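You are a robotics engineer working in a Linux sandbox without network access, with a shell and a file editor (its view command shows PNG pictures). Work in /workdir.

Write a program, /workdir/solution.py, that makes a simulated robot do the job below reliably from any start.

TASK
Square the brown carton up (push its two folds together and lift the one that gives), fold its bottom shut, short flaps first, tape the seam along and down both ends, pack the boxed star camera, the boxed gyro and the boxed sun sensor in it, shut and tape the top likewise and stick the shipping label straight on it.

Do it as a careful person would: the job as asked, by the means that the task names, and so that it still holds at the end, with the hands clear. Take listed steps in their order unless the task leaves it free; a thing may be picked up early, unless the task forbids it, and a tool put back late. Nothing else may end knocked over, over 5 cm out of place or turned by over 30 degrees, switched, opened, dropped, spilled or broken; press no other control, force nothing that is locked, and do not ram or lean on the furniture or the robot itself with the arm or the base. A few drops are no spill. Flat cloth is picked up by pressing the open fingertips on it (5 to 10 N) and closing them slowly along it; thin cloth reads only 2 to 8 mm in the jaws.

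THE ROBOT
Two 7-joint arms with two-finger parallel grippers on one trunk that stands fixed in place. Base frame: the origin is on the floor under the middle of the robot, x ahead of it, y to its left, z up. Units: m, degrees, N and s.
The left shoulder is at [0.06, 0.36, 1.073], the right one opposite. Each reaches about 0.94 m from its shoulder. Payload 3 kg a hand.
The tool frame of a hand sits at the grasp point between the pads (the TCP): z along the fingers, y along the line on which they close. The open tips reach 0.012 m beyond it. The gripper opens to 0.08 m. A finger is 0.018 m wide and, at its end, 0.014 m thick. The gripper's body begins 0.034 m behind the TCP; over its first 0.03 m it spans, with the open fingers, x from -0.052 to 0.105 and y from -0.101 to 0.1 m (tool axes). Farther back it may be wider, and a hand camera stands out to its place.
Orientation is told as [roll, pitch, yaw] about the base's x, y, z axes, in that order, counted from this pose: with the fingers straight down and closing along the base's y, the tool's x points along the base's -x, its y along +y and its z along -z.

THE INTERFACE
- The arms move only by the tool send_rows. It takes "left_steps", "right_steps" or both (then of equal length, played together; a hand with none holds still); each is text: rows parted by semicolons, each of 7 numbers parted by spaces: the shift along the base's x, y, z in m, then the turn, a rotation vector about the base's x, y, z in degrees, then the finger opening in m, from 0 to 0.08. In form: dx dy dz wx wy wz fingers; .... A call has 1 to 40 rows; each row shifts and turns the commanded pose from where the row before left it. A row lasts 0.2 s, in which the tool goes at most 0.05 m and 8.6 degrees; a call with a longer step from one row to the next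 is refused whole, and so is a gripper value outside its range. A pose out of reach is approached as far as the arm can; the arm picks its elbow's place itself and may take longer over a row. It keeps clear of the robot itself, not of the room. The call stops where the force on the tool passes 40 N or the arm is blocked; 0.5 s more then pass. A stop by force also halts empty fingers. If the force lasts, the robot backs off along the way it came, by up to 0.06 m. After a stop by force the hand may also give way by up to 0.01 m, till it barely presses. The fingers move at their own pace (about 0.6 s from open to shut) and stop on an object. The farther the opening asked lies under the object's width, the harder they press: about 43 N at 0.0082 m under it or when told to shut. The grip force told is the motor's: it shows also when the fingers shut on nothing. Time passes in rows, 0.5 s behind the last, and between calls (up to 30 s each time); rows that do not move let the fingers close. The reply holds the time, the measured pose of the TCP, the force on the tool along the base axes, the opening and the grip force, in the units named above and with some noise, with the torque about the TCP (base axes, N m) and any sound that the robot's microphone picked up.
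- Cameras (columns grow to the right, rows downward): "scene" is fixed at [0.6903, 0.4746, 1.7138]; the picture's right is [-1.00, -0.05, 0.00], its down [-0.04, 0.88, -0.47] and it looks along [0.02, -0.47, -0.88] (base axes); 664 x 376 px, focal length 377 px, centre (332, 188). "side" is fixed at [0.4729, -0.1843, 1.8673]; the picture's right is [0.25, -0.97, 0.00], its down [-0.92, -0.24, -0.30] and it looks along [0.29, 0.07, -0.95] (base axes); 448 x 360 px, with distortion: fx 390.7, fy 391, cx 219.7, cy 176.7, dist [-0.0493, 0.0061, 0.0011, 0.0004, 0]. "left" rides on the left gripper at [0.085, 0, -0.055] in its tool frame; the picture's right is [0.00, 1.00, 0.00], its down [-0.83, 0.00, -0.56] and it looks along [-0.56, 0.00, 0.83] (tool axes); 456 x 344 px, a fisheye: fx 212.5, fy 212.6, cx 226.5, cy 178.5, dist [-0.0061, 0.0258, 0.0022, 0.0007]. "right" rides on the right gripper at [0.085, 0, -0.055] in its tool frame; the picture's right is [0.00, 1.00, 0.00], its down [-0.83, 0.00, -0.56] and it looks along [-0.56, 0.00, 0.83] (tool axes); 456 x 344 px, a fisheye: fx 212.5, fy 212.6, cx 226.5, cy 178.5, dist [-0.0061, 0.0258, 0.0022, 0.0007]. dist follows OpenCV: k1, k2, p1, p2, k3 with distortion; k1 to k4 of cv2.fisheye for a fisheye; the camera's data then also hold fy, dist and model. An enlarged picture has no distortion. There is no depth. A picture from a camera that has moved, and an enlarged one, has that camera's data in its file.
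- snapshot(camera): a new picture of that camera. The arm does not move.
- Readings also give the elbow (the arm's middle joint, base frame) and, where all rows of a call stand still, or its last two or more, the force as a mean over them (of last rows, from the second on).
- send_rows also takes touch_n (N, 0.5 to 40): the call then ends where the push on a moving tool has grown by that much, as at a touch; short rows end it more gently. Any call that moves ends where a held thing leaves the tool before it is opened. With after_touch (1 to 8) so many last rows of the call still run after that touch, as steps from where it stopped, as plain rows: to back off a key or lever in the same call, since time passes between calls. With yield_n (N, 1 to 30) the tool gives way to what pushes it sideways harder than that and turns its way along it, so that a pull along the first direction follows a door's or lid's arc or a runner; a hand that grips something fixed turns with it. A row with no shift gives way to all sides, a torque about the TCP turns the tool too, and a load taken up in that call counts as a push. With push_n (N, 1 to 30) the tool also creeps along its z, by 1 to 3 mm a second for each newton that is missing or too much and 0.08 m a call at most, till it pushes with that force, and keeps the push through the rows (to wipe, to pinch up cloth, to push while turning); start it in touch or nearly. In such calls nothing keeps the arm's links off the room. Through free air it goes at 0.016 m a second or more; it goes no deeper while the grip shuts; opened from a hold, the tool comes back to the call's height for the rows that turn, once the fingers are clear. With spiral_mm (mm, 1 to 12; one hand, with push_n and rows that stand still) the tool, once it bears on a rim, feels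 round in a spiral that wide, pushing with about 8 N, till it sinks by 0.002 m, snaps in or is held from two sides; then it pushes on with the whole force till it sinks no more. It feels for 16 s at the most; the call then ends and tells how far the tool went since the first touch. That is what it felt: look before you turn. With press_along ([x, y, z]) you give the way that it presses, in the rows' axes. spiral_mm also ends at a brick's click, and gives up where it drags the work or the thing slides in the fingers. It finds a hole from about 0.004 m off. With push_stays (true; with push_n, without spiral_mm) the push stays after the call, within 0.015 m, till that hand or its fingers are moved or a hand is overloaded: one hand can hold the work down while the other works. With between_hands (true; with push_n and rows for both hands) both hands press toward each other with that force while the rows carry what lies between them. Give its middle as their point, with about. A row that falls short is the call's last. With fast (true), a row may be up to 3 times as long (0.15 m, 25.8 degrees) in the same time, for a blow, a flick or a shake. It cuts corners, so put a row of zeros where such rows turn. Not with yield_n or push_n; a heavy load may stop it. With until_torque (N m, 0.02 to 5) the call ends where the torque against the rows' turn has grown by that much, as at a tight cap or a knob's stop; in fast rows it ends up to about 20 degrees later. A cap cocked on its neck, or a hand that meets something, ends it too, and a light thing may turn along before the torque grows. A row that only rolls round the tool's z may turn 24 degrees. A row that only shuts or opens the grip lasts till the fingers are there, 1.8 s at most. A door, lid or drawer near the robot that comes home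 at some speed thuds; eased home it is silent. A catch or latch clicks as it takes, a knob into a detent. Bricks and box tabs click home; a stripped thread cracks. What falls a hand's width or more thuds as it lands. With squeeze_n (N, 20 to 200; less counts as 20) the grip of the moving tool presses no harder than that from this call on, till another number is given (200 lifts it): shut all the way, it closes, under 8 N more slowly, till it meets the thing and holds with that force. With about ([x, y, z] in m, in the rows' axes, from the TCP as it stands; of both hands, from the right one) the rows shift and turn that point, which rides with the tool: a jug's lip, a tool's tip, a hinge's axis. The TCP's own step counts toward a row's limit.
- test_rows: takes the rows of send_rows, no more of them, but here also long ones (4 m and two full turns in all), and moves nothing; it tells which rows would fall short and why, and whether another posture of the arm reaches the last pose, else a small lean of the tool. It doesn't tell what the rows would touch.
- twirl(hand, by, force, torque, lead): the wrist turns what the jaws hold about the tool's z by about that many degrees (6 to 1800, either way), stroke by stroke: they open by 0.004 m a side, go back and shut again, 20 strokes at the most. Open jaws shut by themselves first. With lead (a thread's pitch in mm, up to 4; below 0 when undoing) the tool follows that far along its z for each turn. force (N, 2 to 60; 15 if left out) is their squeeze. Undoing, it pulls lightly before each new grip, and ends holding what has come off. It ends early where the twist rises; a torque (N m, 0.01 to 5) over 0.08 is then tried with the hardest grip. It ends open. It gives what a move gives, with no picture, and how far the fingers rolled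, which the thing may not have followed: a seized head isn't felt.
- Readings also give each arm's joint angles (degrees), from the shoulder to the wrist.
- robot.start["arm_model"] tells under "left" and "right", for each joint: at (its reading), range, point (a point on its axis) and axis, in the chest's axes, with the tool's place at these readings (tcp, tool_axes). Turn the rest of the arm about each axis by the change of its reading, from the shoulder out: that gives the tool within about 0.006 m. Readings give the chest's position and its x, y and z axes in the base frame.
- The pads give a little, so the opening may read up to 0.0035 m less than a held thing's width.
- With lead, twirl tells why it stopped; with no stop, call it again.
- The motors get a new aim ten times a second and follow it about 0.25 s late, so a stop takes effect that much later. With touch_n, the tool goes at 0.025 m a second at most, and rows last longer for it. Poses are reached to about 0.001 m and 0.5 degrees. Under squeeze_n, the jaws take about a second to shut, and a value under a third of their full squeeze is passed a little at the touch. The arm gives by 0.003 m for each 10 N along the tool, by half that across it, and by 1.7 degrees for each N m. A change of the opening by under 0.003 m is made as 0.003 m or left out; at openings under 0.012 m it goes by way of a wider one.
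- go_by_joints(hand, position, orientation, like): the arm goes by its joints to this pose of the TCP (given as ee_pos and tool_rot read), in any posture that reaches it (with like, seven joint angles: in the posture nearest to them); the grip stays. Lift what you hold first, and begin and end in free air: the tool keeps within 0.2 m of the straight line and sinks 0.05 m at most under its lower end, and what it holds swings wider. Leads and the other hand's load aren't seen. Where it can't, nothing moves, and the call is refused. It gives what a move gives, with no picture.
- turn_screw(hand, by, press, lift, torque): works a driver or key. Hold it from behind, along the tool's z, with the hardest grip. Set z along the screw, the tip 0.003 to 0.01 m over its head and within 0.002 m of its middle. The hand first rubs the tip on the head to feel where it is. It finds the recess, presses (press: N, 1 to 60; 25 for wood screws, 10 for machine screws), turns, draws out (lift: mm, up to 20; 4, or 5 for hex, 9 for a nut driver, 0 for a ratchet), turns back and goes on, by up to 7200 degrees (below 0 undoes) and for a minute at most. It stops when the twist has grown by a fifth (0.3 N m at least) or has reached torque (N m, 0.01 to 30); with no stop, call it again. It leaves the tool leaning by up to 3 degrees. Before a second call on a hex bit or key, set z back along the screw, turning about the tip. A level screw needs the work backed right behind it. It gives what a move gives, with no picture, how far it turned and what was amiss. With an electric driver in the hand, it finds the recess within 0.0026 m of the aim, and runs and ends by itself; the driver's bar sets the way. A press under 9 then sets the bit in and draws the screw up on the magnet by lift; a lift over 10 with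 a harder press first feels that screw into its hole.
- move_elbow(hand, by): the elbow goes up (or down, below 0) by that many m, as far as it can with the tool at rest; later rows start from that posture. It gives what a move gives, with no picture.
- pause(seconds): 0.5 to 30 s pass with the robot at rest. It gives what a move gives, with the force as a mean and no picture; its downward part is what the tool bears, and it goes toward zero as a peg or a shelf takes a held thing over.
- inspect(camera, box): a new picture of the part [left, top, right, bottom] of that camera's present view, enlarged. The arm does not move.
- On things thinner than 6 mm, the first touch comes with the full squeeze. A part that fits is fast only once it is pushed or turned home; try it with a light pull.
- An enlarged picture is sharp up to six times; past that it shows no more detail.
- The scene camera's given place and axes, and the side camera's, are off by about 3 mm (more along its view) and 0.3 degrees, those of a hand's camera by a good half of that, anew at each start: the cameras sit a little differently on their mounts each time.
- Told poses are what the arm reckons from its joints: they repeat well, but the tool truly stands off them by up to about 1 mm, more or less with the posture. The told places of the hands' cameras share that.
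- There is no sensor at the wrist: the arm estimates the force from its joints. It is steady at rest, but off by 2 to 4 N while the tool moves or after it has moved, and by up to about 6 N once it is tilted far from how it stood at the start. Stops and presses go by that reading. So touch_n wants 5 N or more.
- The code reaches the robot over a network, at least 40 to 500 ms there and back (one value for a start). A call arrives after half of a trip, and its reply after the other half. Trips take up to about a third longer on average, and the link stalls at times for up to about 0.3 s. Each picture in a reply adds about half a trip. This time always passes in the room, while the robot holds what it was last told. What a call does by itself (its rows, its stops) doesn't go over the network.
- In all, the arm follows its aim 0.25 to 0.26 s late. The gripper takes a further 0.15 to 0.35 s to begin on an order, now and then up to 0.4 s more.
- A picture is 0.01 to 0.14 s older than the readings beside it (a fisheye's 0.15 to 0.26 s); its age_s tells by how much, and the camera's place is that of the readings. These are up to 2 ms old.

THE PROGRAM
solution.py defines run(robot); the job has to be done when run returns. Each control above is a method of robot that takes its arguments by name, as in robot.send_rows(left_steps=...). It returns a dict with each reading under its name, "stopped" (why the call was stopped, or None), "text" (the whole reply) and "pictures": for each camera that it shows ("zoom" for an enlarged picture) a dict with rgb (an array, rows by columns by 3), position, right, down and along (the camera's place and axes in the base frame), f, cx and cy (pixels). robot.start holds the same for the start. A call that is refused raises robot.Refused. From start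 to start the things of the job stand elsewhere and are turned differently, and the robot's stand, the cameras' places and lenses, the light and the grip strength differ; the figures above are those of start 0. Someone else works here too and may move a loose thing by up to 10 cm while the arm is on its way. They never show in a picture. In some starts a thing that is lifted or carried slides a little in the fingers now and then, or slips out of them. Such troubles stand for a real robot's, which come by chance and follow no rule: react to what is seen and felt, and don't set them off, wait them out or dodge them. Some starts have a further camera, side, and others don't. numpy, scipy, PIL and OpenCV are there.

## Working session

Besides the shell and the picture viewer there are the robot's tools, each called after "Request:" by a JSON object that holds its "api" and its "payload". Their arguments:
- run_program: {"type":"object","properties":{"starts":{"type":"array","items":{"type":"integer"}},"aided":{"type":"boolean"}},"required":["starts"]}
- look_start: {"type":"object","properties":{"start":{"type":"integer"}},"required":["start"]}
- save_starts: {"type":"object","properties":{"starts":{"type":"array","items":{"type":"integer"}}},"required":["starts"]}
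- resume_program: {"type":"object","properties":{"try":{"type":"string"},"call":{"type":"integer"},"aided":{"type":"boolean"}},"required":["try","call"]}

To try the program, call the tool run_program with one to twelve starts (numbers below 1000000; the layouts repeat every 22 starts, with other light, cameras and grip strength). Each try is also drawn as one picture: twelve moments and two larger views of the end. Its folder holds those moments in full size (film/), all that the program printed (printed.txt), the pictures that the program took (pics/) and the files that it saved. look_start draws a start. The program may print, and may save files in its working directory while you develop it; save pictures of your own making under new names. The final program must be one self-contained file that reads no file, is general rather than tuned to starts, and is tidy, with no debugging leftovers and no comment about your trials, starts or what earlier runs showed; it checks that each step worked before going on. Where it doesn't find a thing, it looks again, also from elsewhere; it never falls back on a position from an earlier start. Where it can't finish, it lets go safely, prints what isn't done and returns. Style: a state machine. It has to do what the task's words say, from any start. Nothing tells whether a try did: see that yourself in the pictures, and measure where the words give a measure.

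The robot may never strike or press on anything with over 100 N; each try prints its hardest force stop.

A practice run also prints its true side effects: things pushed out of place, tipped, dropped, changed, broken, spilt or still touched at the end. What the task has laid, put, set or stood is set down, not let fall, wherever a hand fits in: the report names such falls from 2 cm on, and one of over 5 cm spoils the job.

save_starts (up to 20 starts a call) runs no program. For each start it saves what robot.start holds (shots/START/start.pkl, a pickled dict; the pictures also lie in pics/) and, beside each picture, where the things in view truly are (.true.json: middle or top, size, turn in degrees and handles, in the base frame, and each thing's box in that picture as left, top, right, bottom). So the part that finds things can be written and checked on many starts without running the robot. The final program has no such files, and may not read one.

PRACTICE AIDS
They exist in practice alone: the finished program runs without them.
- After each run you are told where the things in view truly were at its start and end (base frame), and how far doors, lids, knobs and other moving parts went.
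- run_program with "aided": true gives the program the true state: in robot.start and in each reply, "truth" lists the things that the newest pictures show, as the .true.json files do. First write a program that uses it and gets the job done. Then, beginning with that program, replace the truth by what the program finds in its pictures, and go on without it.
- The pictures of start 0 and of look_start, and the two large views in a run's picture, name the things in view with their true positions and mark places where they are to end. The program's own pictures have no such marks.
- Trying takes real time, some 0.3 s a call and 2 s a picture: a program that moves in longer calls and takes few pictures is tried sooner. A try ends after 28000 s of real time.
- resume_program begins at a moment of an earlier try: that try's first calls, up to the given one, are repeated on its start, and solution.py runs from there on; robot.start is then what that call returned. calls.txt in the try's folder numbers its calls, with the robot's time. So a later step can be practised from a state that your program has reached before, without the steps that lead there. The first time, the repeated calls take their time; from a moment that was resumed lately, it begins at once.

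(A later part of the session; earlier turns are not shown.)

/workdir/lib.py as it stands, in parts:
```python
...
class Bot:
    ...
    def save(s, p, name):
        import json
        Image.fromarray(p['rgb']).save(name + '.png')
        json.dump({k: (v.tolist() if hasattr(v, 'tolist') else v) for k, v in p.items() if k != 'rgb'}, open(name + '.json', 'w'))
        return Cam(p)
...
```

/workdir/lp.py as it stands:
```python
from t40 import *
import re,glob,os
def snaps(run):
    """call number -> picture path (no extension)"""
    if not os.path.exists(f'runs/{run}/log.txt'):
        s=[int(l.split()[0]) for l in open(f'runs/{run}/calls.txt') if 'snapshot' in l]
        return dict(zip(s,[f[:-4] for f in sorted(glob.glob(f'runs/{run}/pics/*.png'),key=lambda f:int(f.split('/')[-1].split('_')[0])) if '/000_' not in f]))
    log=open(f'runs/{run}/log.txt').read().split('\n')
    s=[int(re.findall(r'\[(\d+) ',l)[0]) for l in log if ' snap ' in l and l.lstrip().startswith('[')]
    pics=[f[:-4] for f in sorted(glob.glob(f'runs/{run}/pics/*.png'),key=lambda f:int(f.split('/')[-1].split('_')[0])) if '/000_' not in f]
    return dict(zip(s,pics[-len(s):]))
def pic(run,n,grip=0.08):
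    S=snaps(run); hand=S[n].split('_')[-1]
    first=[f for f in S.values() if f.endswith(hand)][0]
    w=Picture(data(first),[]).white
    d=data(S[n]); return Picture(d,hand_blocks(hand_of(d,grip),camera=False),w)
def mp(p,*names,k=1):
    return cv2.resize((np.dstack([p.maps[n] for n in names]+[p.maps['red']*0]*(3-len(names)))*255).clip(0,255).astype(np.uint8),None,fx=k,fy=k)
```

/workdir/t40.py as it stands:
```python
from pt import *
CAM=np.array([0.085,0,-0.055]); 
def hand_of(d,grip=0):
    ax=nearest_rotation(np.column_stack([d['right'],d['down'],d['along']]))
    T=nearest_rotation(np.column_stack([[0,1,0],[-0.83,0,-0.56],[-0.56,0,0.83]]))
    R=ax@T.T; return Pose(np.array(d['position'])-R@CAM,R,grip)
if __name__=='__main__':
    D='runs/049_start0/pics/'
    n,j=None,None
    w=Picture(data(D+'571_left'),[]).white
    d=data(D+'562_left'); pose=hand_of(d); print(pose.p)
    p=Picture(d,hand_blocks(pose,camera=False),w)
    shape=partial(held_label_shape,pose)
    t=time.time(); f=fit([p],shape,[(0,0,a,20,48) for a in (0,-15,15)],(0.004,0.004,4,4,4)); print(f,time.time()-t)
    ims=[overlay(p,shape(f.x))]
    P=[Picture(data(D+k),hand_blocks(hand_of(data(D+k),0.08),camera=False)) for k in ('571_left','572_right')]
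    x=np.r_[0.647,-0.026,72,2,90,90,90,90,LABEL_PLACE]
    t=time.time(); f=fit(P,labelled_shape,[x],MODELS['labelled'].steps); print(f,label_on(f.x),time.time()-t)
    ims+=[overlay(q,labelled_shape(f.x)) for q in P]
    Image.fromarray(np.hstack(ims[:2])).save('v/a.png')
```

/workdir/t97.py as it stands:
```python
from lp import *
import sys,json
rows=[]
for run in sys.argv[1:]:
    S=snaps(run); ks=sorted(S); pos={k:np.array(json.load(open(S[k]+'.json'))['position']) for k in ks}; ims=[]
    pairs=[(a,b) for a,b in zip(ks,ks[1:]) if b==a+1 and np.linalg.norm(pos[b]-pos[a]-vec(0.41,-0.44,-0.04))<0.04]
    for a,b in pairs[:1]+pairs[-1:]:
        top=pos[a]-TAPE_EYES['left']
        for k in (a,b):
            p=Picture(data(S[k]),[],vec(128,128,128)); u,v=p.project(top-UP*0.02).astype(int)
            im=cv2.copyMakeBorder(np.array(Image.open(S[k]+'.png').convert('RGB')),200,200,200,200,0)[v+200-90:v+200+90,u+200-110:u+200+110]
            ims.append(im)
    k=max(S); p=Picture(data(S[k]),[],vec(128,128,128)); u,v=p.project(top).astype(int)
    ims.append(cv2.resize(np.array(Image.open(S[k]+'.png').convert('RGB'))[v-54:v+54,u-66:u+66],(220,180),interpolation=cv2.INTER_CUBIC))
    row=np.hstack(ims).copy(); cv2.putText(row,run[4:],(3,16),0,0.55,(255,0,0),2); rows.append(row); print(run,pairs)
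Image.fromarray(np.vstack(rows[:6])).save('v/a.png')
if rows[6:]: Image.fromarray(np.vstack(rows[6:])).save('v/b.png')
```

```bash
cd /workdir; python3 t97.py $(ls runs | grep ^089_); md5sum solution.py final_088.py; wc -l solution.py
```

```text
089_start1762 [(123, 124), (312, 313)]
089_start1763 [(123, 124), (297, 298)]
089_start1764 [(124, 125), (316, 317)]
089_start1767 [(127, 128), (300, 301)]
089_start1768 [(124, 125), (298, 299)]
089_start1769 [(150, 151), (323, 324)]
089_start1772 [(138, 139), (316, 317)]
089_start1773 [(144, 145), (361, 362)]
089_start1774 [(138, 139), (459, 460)]
089_start1775 [(160, 161), (342, 343), (394, 395)]
089_start1776 [(157, 158), (334, 335)]
089_start1777 [(126, 127), (300, 301)]
2375a962df03b759a558b9f94913bf6a  solution.py
2375a962df03b759a558b9f94913bf6a  final_088.py
2447 solution.py
```

View /workdir/v/a.png

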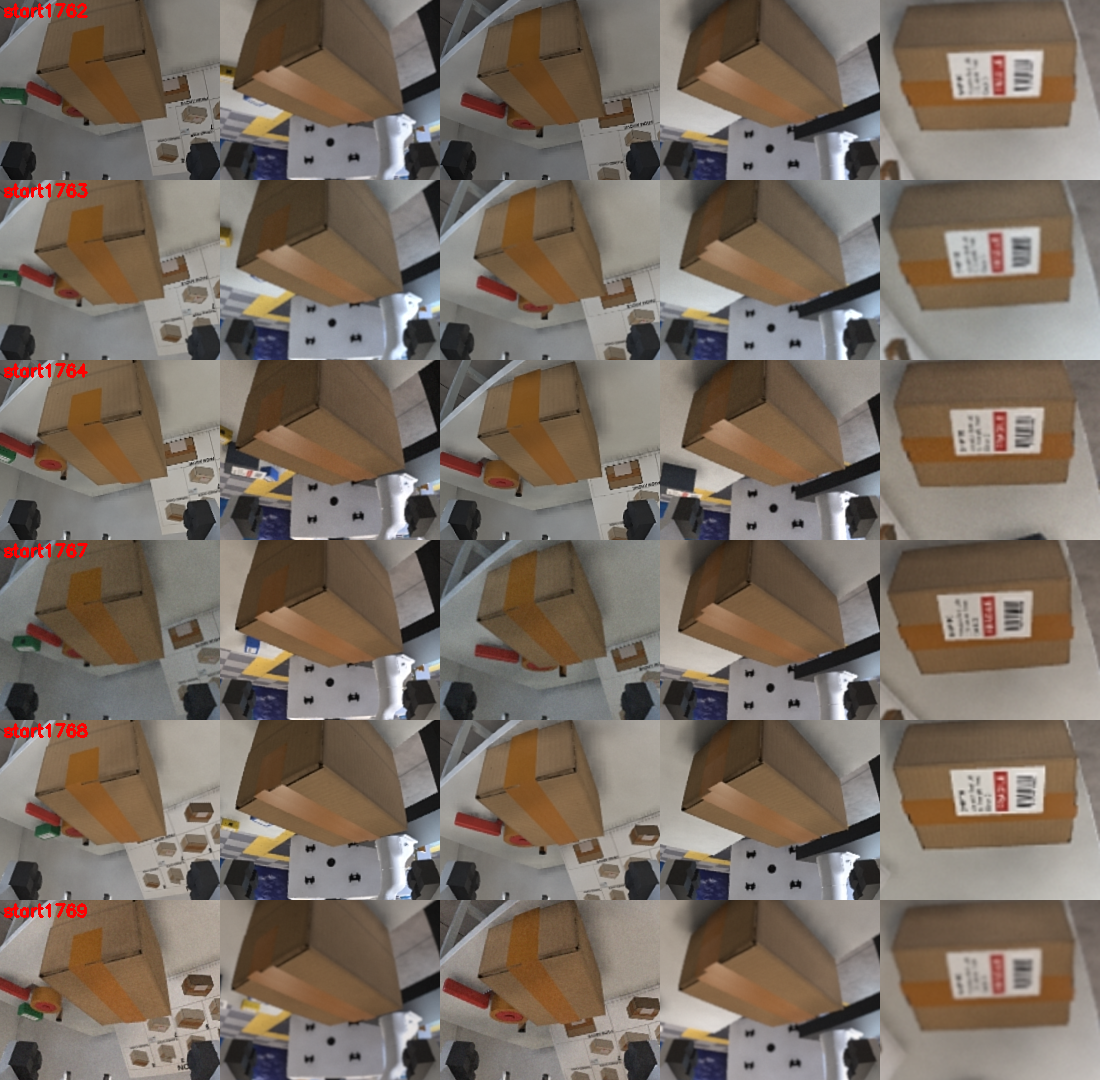

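View /workdir/v/b.png

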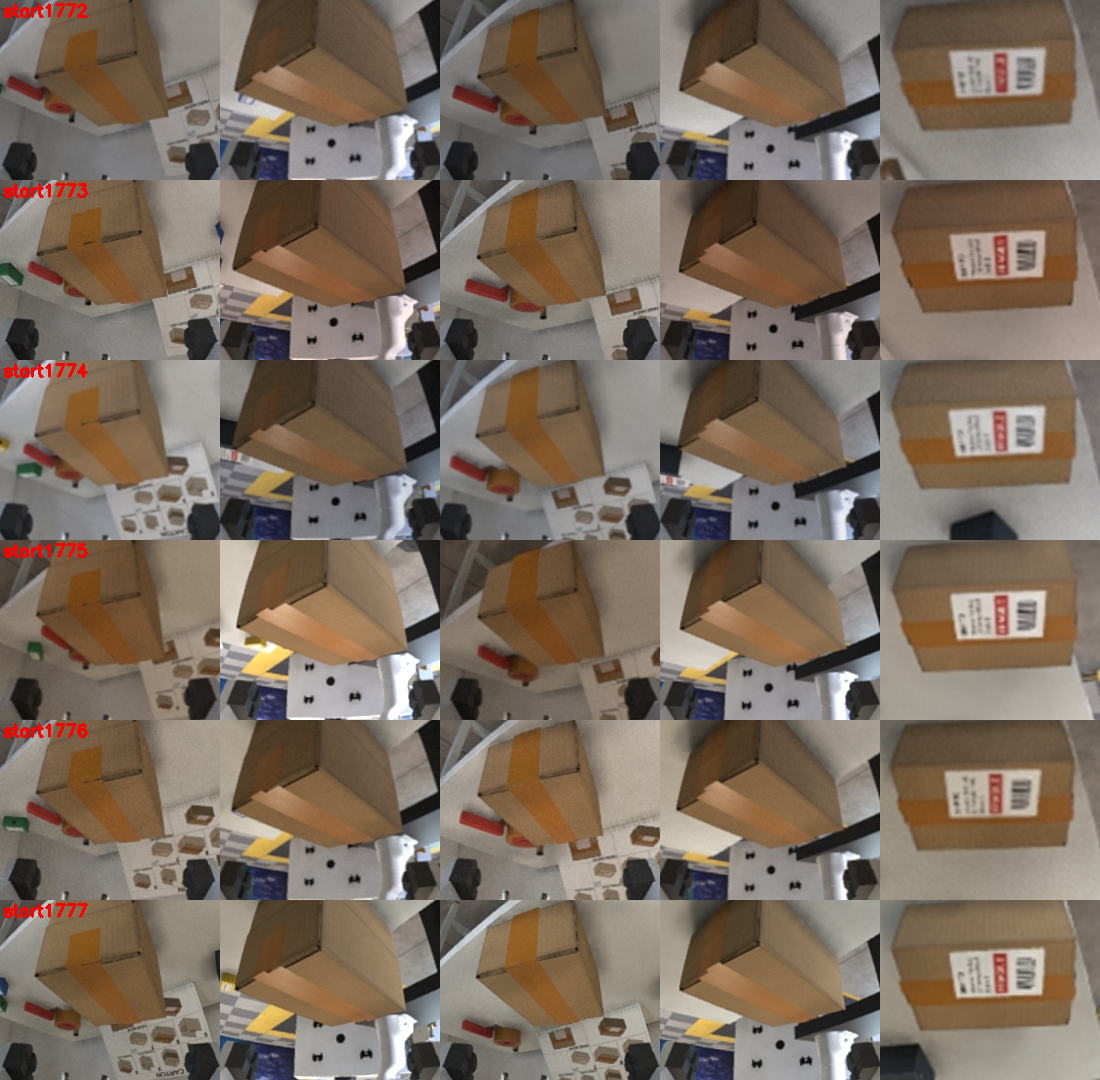

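```bash
cd /workdir; cat t97.py; echo ----; cat runs/089_start1775/printed.txt; ls runs/089_start1775
```

```text
from lp import *
import sys,json
rows=[]
for run in sys.argv[1:]:
    S=snaps(run); ks=sorted(S); pos={k:np.array(json.load(open(S[k]+'.json'))['position']) for k in ks}; ims=[]
    pairs=[(a,b) for a,b in zip(ks,ks[1:]) if b==a+1 and np.linalg.norm(pos[b]-pos[a]-vec(0.41,-0.44,-0.04))<0.04]
    for a,b in pairs[:1]+pairs[-1:]:
        top=pos[a]-TAPE_EYES['left']
        for k in (a,b):
            p=Picture(data(S[k]),[],vec(128,128,128)); u,v=p.project(top-UP*0.02).astype(int)
            im=cv2.copyMakeBorder(np.array(Image.open(S[k]+'.png').convert('RGB')),200,200,200,200,0)[v+200-90:v+200+90,u+200-110:u+200+110]
            ims.append(im)
    k=max(S); p=Picture(data(S[k]),[],vec(128,128,128)); u,v=p.project(top).astype(int)
    ims.append(cv2.resize(np.array(Image.open(S[k]+'.png').convert('RGB'))[v-54:v+54,u-66:u+66],(220,180),interpolation=cv2.INTER_CUBIC))
    row=np.hstack(ims).copy(); cv2.putText(row,run[4:],(3,16),0,0.55,(255,0,0),2); rows.append(row); print(run,pairs)
Image.fromarray(np.vstack(rows[:6])).save('v/a.png')
if rows[6:]: Image.fromarray(np.vstack(rows[6:])).save('v/b.png')
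----
tape: stopped in row 12 (right hand): the held thing left the tool; the commanded pose is now the measured one
calls.txt
film
film.png
pics
printed.txt
solution.py
```

```bash
cd /workdir; ls runs/089_start1775/pics | grep -E '^(16[01]|34[23]|39[45])' ; ls runs/089_start1775/film; for r in runs/088_* runs/089_*; do echo "$r: $(cmp -s $r/solution.py solution.py && echo same || echo DIFFERENT) | $(tr '\n' '|' < $r/printed.txt | cut -c1-420)"; done
python3 - <<'E'
from lp import *
S=snaps('089_start1775')
ims=[np.array(Image.open(S[k]+'.png').convert('RGB')) for k in (342,343,394,395)]
Image.fromarray(cv2.resize(np.vstack([np.hstack(ims[:2]),np.hstack(ims[2:])]),None,fx=1.4,fy=1.4,interpolation=cv2.INTER_CUBIC)).save('v/c1775.png')
E
```

```text
394_left.json
394_left.png
395_right.json
395_right.png
00_0s.png
01_34s.png
02_65s.png
03_102s.png
04_149s.png
05_209s.png
06_262s.png
07_366s.png
08_507s.png
09_661s.png
10_735s.png
11_841s.png
runs/088_start1540: same | 
runs/088_start1541: same | 
runs/088_start1545: same | 
runs/088_start1546: same | pack: the fingers have met something on their way to the star camera|
runs/088_start1549: same | square_up: stopped in row 16 (left hand): the force on the tool passed its limit at 40 N (the readings are from after the stop); the commanded pose is now the measured one|tape: the tape gun has slid in the fingers|
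runs/088_start1550: same | make_room: stopped in row 3 (right hand): the held thing left the tool; the commanded pose is now the measured one|
runs/088_start1551: same | 
runs/088_start1557: same | make_room: stopped in row 4 (right hand): the held thing left the tool; the commanded pose is now the measured one|pack: stopped in row 2 (left hand): the held thing left the tool; the commanded pose is now the measured one|
runs/088_start1558: same | make_room: the fingers missed the star camera|
runs/088_start1559: same | 
runs/088_start1560: same | 
runs/088_start1561: same | 
runs/089_start1762: same | pack: the fingers have met something on their way to the gyro|
runs/089_start1763: same | 
runs/089_start1764: same | pack: the fingers missed the star camera|
runs/089_start1767: same | make_room: the fingers missed the gyro|
runs/089_start1768: same | 
runs/089_start1769: same | 
runs/089_start1772: same | 
runs/089_start1773: same | make_room: the fingers missed the gyro|pack: stopped in row 4 (left hand): the held thing left the tool; the commanded pose is now the measured one|
runs/089_start1774: same | tape: stopped in row 9 (right hand): the held thing left the tool; the commanded pose is now the measured one|tape: stopped in row 15 (right hand): the held thing left the tool; the commanded pose is now the measured one|set_right: cannot tell how the tape gun lies|
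runs/089_start1775: same | tape: stopped in row 12 (right hand): the held thing left the tool; the commanded pose is now the measured one|
runs/089_start1776: same | make_room: stopped in row 6 (left hand): the held thing left the tool; the commanded pose is now the measured one|
runs/089_start1777: same | 
```

View /workdir/runs/089_start1775/film.png

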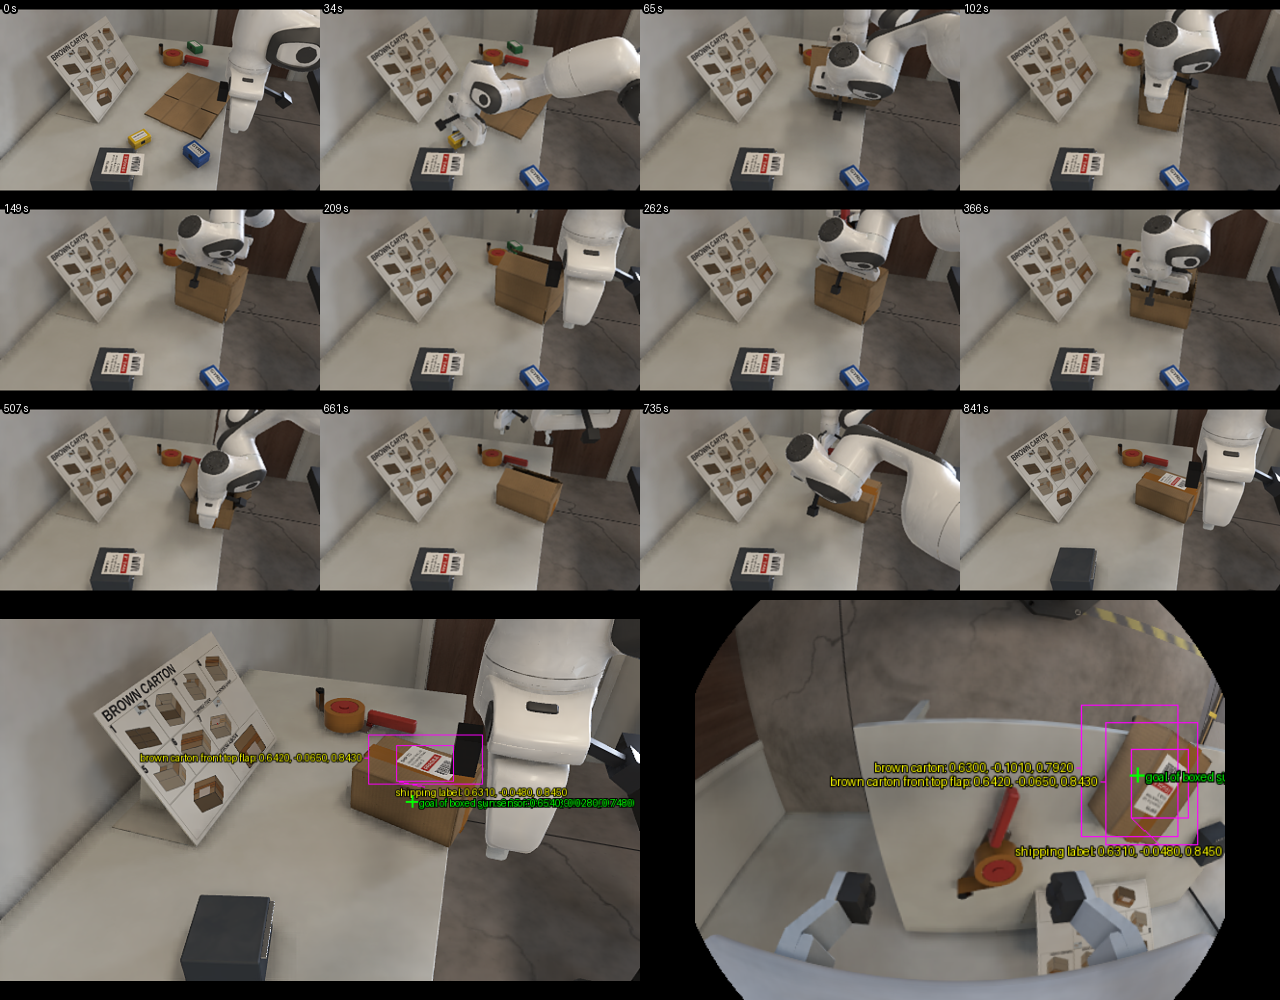

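View /workdir/v/c1775.png

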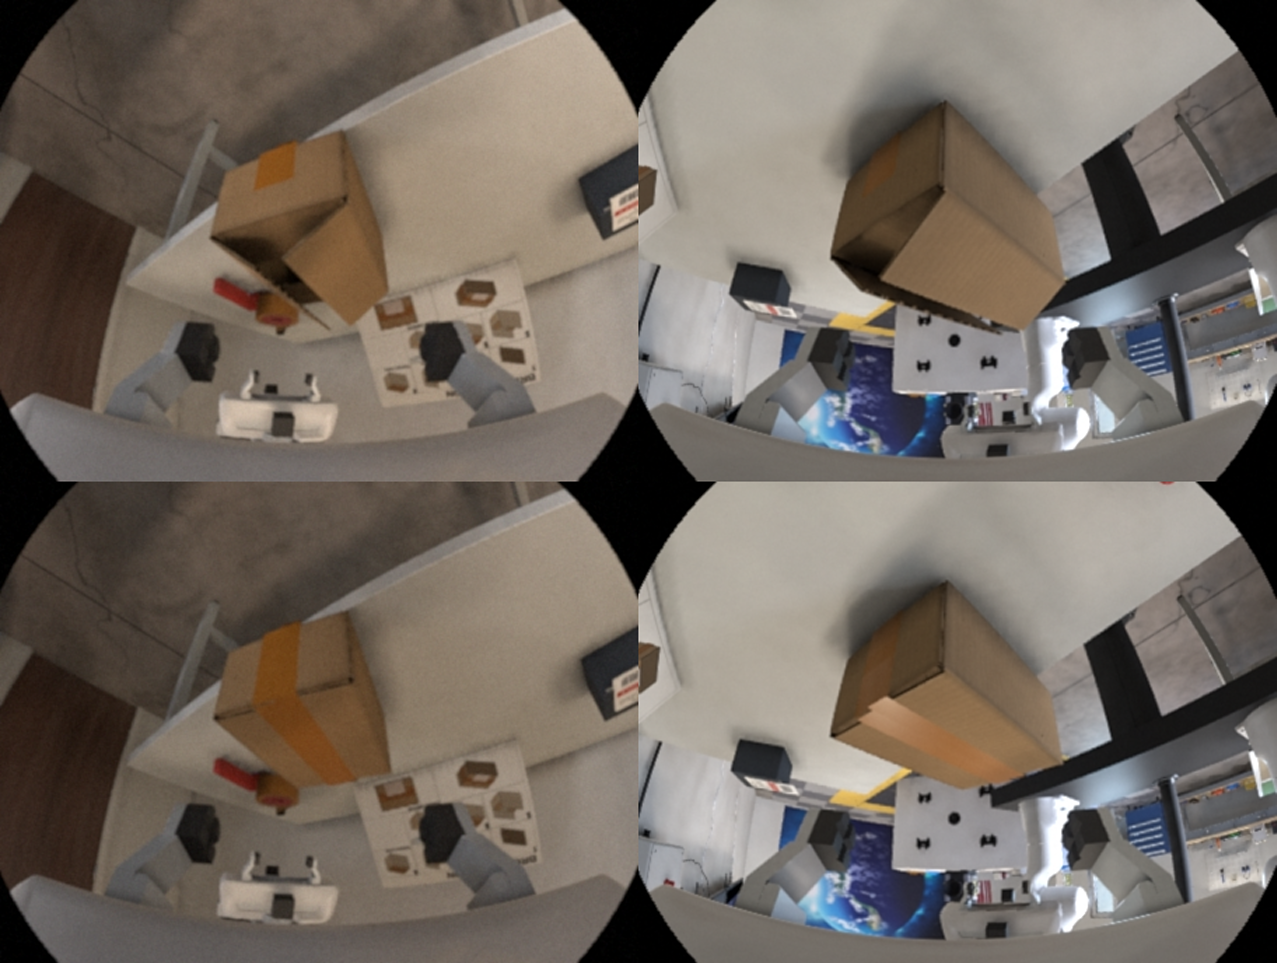

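```bash
cd /workdir; grep -n -i -E 'left the tool|stopped' runs/089_start1775/calls.txt | cut -c1-220 | head -30; head -3 runs/089_start1775/calls.txt | cut -c1-300; wc -l runs/089_start1775/calls.txt; grep -n -E 'open\(|np\.load|pickle|imwrite|\.save\(|truth|^import|^from' solution.py
```

```text
1 1.8 s send_rows
2 1.9 s snapshot
3 2.1 s snapshot
443 runs/089_start1775/calls.txt
7:import itertools
8:from collections import Counter, defaultdict, namedtuple
9:from functools import partial
11:import cv2
12:import numpy as np
13:from scipy.spatial.transform import Rotation
```

```bash
cd /workdir; grep -n -E '^def |^class |^    def ' solution.py | tail -60; sed -n '/^def run/,$p' solution.py; sed -n '/def check_tape/,/^    def \|^def [a-bd-z]/p' solution.py | head -70
```

```text
1713:    def put_box_down(self, grip, stance, needed):
1737:    def survey(self):
1742:    def choose_spots(self):
1760:    def work_room(self):
1766:    def needed_room(self):
1769:    def gun_places(self):
1774:    def gun_room(x):
1777:    def gun_spot(self):
1797:    def better_moved_now(self, name):
1804:    def make_room(self):
1821:    def square_up(self):
1845:    def check_squared(self):
1856:    def tip_over(self):
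1871:    def check_tipped(self):
1881:    def fold_short_flaps(self):
1896:    def drag(self, hand, short, to):
1912:    def taping_place(self):
1915:    def turn_for_taping(self):
1919:    def fold_long_flaps(self):
1936:    def is_lined_up(self):
1940:    def line_up(self):
1953:    def gun_is_astray(self):
1958:    def raise_gun(self, pose):
1971:    def tape(self):
2050:    def put_gun_back(self):
2056:    def check_tape(self):
2068:    def spread_flaps(self):
2085:    def turn_for_packing(self):
2089:    def packed_place(self, name):
2094:    def pack(self):
2109:    def after_packing(self, name):
2116:    def see_packed(self, name, pictures):
2120:    def is_in_carton(self, name):
2126:    def push_gyro_to_wall(self):
2145:    def take_label(self):
2160:    def label_slip(self):
2167:    def lay_label(self):
2195:    def check_laid(self):
2202:    def press_label(self):
2212:    def check_label(self):
2223:    def tick_off(self, step):
2226:    def free_hands(self):
2239:    def see_carton_again(self):
2244:    def recover(self):
2260:    def set_right(self):
2281:    def examine(self, name):
2293:    def tumble(self, name):
2303:    def gun_is_handy(self, x):
2307:    def gun_fits(self, x, room):
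2313:    def way_to_touch(self, name, x, ways, berth=0.0):
2320:    def approach(self, hand, pose):
2324:    def draw(self, name, hands, tops, is_good):
2354:    def draw_box(self, name):
2366:    def draw_gun(self, x):
2378:    def topple_plan(self, x):
2386:    def topple_gun(self, x, hand, start, end):
2392:    def flip_plan(self, x):
2414:    def flip_gun(self, grip, spot, way):
2430:    def finish(self):
2446:def run(robot):
def run(robot):
    Job(robot).run()
    def check_tape(self):
        top = self.rim(SHUT)[0]
        pictures = self.look_from({hand: looking(top + eye, top - UP * 0.03) for hand, eye in TAPE_EYES.items()})
        pictures += self.see_carton()
        far_end, seam, near_end = taped_shares(pictures, *self.rim(SHUT))
        if seam < 0.65 or min(far_end, near_end) < 0.8 and self.tapings[self.form] < 3:
            return "tape"
        if min(far_end, near_end) < 0.8:
            print(f"The tape on the {self.form} may not reach down both ends.")
        self.tick_off(self.form)
        return "tip_over" if self.form == "bottom" else "take_label"

    def spread_flaps(self):
```

```bash
cd /workdir; sed -n '1971,2056p' solution.py; sed -n '2430,2447p' solution.py; grep -n 'def run' solution.py; sed -n "$(grep -n '    def run' solution.py | head -1 | cut -d: -f1),+32p" solution.py
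```

```text
    def tape(self):
        if not self.is_lined_up():
            return "line_up"
        if self.gun_is_astray():
            self.move_gun(self.gun_rest)
        body, (top, M) = self.body, self.rim(SHUT)
        across, seam = M[:, 0], M[:, 1]

        def beside_seam(up, out=0.0):
            return touching(top + across * (0.055 + out) + seam * 0.032 + UP * up, UP, leaning(across, -40), OPEN)

        def roll(hold, *stations, **how):
            poses = [making_up_for(taping_pose(top, M, *at), slip) for at in stations]
            body.move([{"left": hold, "right": pose} for pose in poses], **how)
            if body.pose("right").grip > 0.027:
                body.move(solo("right", shifted(body.aim["right"], UP * 0.035)), speed=0.03)
                raise Trouble("the tape gun has caught on the carton")

        def roller():
            """How far along the seam and how high over it the roller is."""
            held = slipped(body.pose("right"), slip)
            return ((held.p + held.R @ GUN_ROLLER - top) @ M)[1:]

        def dab_far_wall(up, first=-0.118, widest=OPEN):
            """Press briskly, as weak jaws yield to a slow push, and deeper each time until tape is heard to unroll."""
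            for along in np.arange(first, -0.104, 0.004):
                roll(hold, (-0.131, up, 12), (along, up, 12), speed=0.1, dwell=1)
                if "rip" in body.heard or body.pose("right").grip > widest:
                    break
            return along

        self.reach_for_gun()
        body.keep_posture("right", GUN_POSTURE)
        hold, shut = shutting(top, M, 90, 0.007), [shutting(top, M, angle) for angle in (38, 50, 58, 66, 74, 82, 90)]
        self.travel({"left": shifted(shutting(top, M, 45), UP * 0.08)})
        body.move(solo("left", shut[0]))
        body.move(solo("left", *shut, hold), speed=0.017, dwell=2)
        try:
            slip = self.raise_gun(taping_pose(top - across * 0.16, M, -0.15, -0.01, 12))
        except Trouble:
            body.move(solo("left", *shut[::-1]), speed=0.03)
            raise
        roll(hold, (-0.147, -0.05, 12), (-0.136, -0.05, 12), speed=0.15)
        yielding = body.pose("right").grip + 0.0011
        along = dab_far_wall(-0.05)
        for up in (-0.033, -0.016):
            roll(hold, (along + 0.002, up, 12), speed=0.05)
            if "rip" not in body.heard:
                along = dab_far_wall(up, along, yielding)
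        roll(hold, (-0.127, -0.008, 12), (-0.127, 0.008, 12), (-0.117, 0.015, 12), speed=0.03)
        roll(hold, (-0.104, 0.014, 12), (-0.1, 0.003, 12), speed=0.02)
        if roller()[1] < 0.004:  # The top does not bear the roller: the gun has slid in the jaws. Feel how far.
            roll(hold, (-0.122, 0.008, 12), (-0.122, 0.028, 12), (-0.106, 0.036, 12), speed=0.03, dwell=1)
            roll(hold, (-0.086, -0.002, 12), touch=7)
            slip[0] -= np.clip(roller()[1] - 0.009, -0.004, 0.025)
        roll(hold, (0, 0.003, 5), speed=0.05)
        body.move(solo("left", shifted(hold, UP * 0.045), shifted(hold, UP * 0.055 + across * 0.12),
                       beside_seam(0.05, 0.05), beside_seam(0.01)))
        hold = beside_seam(-0.009)
        roll(hold, (0, 0.003, 5), speed=0.02)
        roll(hold, (0.05, 0.002, -25), (0.085, 0.001, -55), (0.104, 0, -70), speed=0.08, spin=35)
        roll(hold, (0.114, 0.011, -74), (0.128, 0.008, -78), (0.135, -0.003, -82), (0.134, -0.014, -85), speed=0.03)
        roll(hold, (0.105, -0.014, -85), touch=6)
        wall = np.clip(roller()[0], 0.115, 0.124)
        roll(hold, (wall - 0.006, -0.014, -85), speed=0.02, dwell=1)
        roll(hold, (wall - 0.006, -0.055, -85), speed=0.03)
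        roll(hold, (wall - 0.004, -0.055, -45), speed=0.1, spin=25)
        for angle in range(-35, -22, 4):
            roll(hold, (wall - 0.001, -0.055, angle), speed=0.05, dwell=1)
            if "snap" in body.heard:
                break
        roll(hold, (0.16, -0.048, -35), speed=0.06)
        body.move([{"left": beside_seam(0.03), "right": taping_pose(top - across * 0.14, M, 0.16, -0.03, -35)},
                   {"left": beside_seam(0.09, 0.15), "right": taping_pose(top - across * 0.17, M, 0.04, -0.03, -45)}],
                  speed=0.2)
        self.carton[4:8] = 90
        self.tapings[self.form] += 1
        return "put_gun_back"

    def put_gun_back(self):
        spot = self.gun_home if self.form == "top" else self.gun_rest
        if self.grasp or moved(self.places["tape gun"], spot):
            self.move_gun(spot)
        return "check_tape"

    def check_tape(self):
    def finish(self):
        for _ in range(3):
            try:
                self.free_hands()
                if self.body.holds("left"):
                    self.travel({"left": laying(label_on(np.r_[self.carton, LABEL_PLACE]), 48, 38, 0.01)})
                    self.body.let_go("left", 0.03)
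                self.travel({hand: self.parked(hand) for hand in HANDS})
                break
            except (Trouble, self.body.robot.Refused) as trouble:
                print(f"finish: {trouble}")
        if self.to_do:
            print("Not done:", ", ".join(self.to_do))
        return "done"


def run(robot):
    Job(robot).run()
1458:    def run(self):
2446:def run(robot):
    def run(self):
        while self.state != "done":
            self.step()

    def step(self):
        stage = self.state, self.form, len(self.to_do)
        self.visits[stage] += 1
        state = self.state if self.visits[stage] <= self.ATTEMPTS[self.state] else "finish"
        try:
            self.state = getattr(self, state)()
        except (Trouble, self.body.robot.Refused) as trouble:
            print(f"{state}: {trouble}")
            self.visits[stage] += 2 * isinstance(trouble, Knock)
            if state not in ("recover", "set_right"):
                self.interrupted = self.RESUMED_AT.get(state, state)
            self.state = "recover"

    # ------------------------------------------------------------ looking

    def blocks(self, *names):
        return [b for name in names if name in self.places for b in MODELS[name].blocks(self.places[name])]

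    def carton_blocks(self):
        return [] if self.carton is None else MODELS[self.form].blocks(self.carton)

    def obstacles(self, *but):
        return self.blocks(*(name for name in self.places if name not in but)) + self.carton_blocks()

    def travel(self, goals, like=None):
        self.body.travel(goals, self.obstacles(), like)

    def look_from(self, goals, carton=None):
        obstacles = self.blocks(*self.places) + (carton or self.carton_blocks())
```

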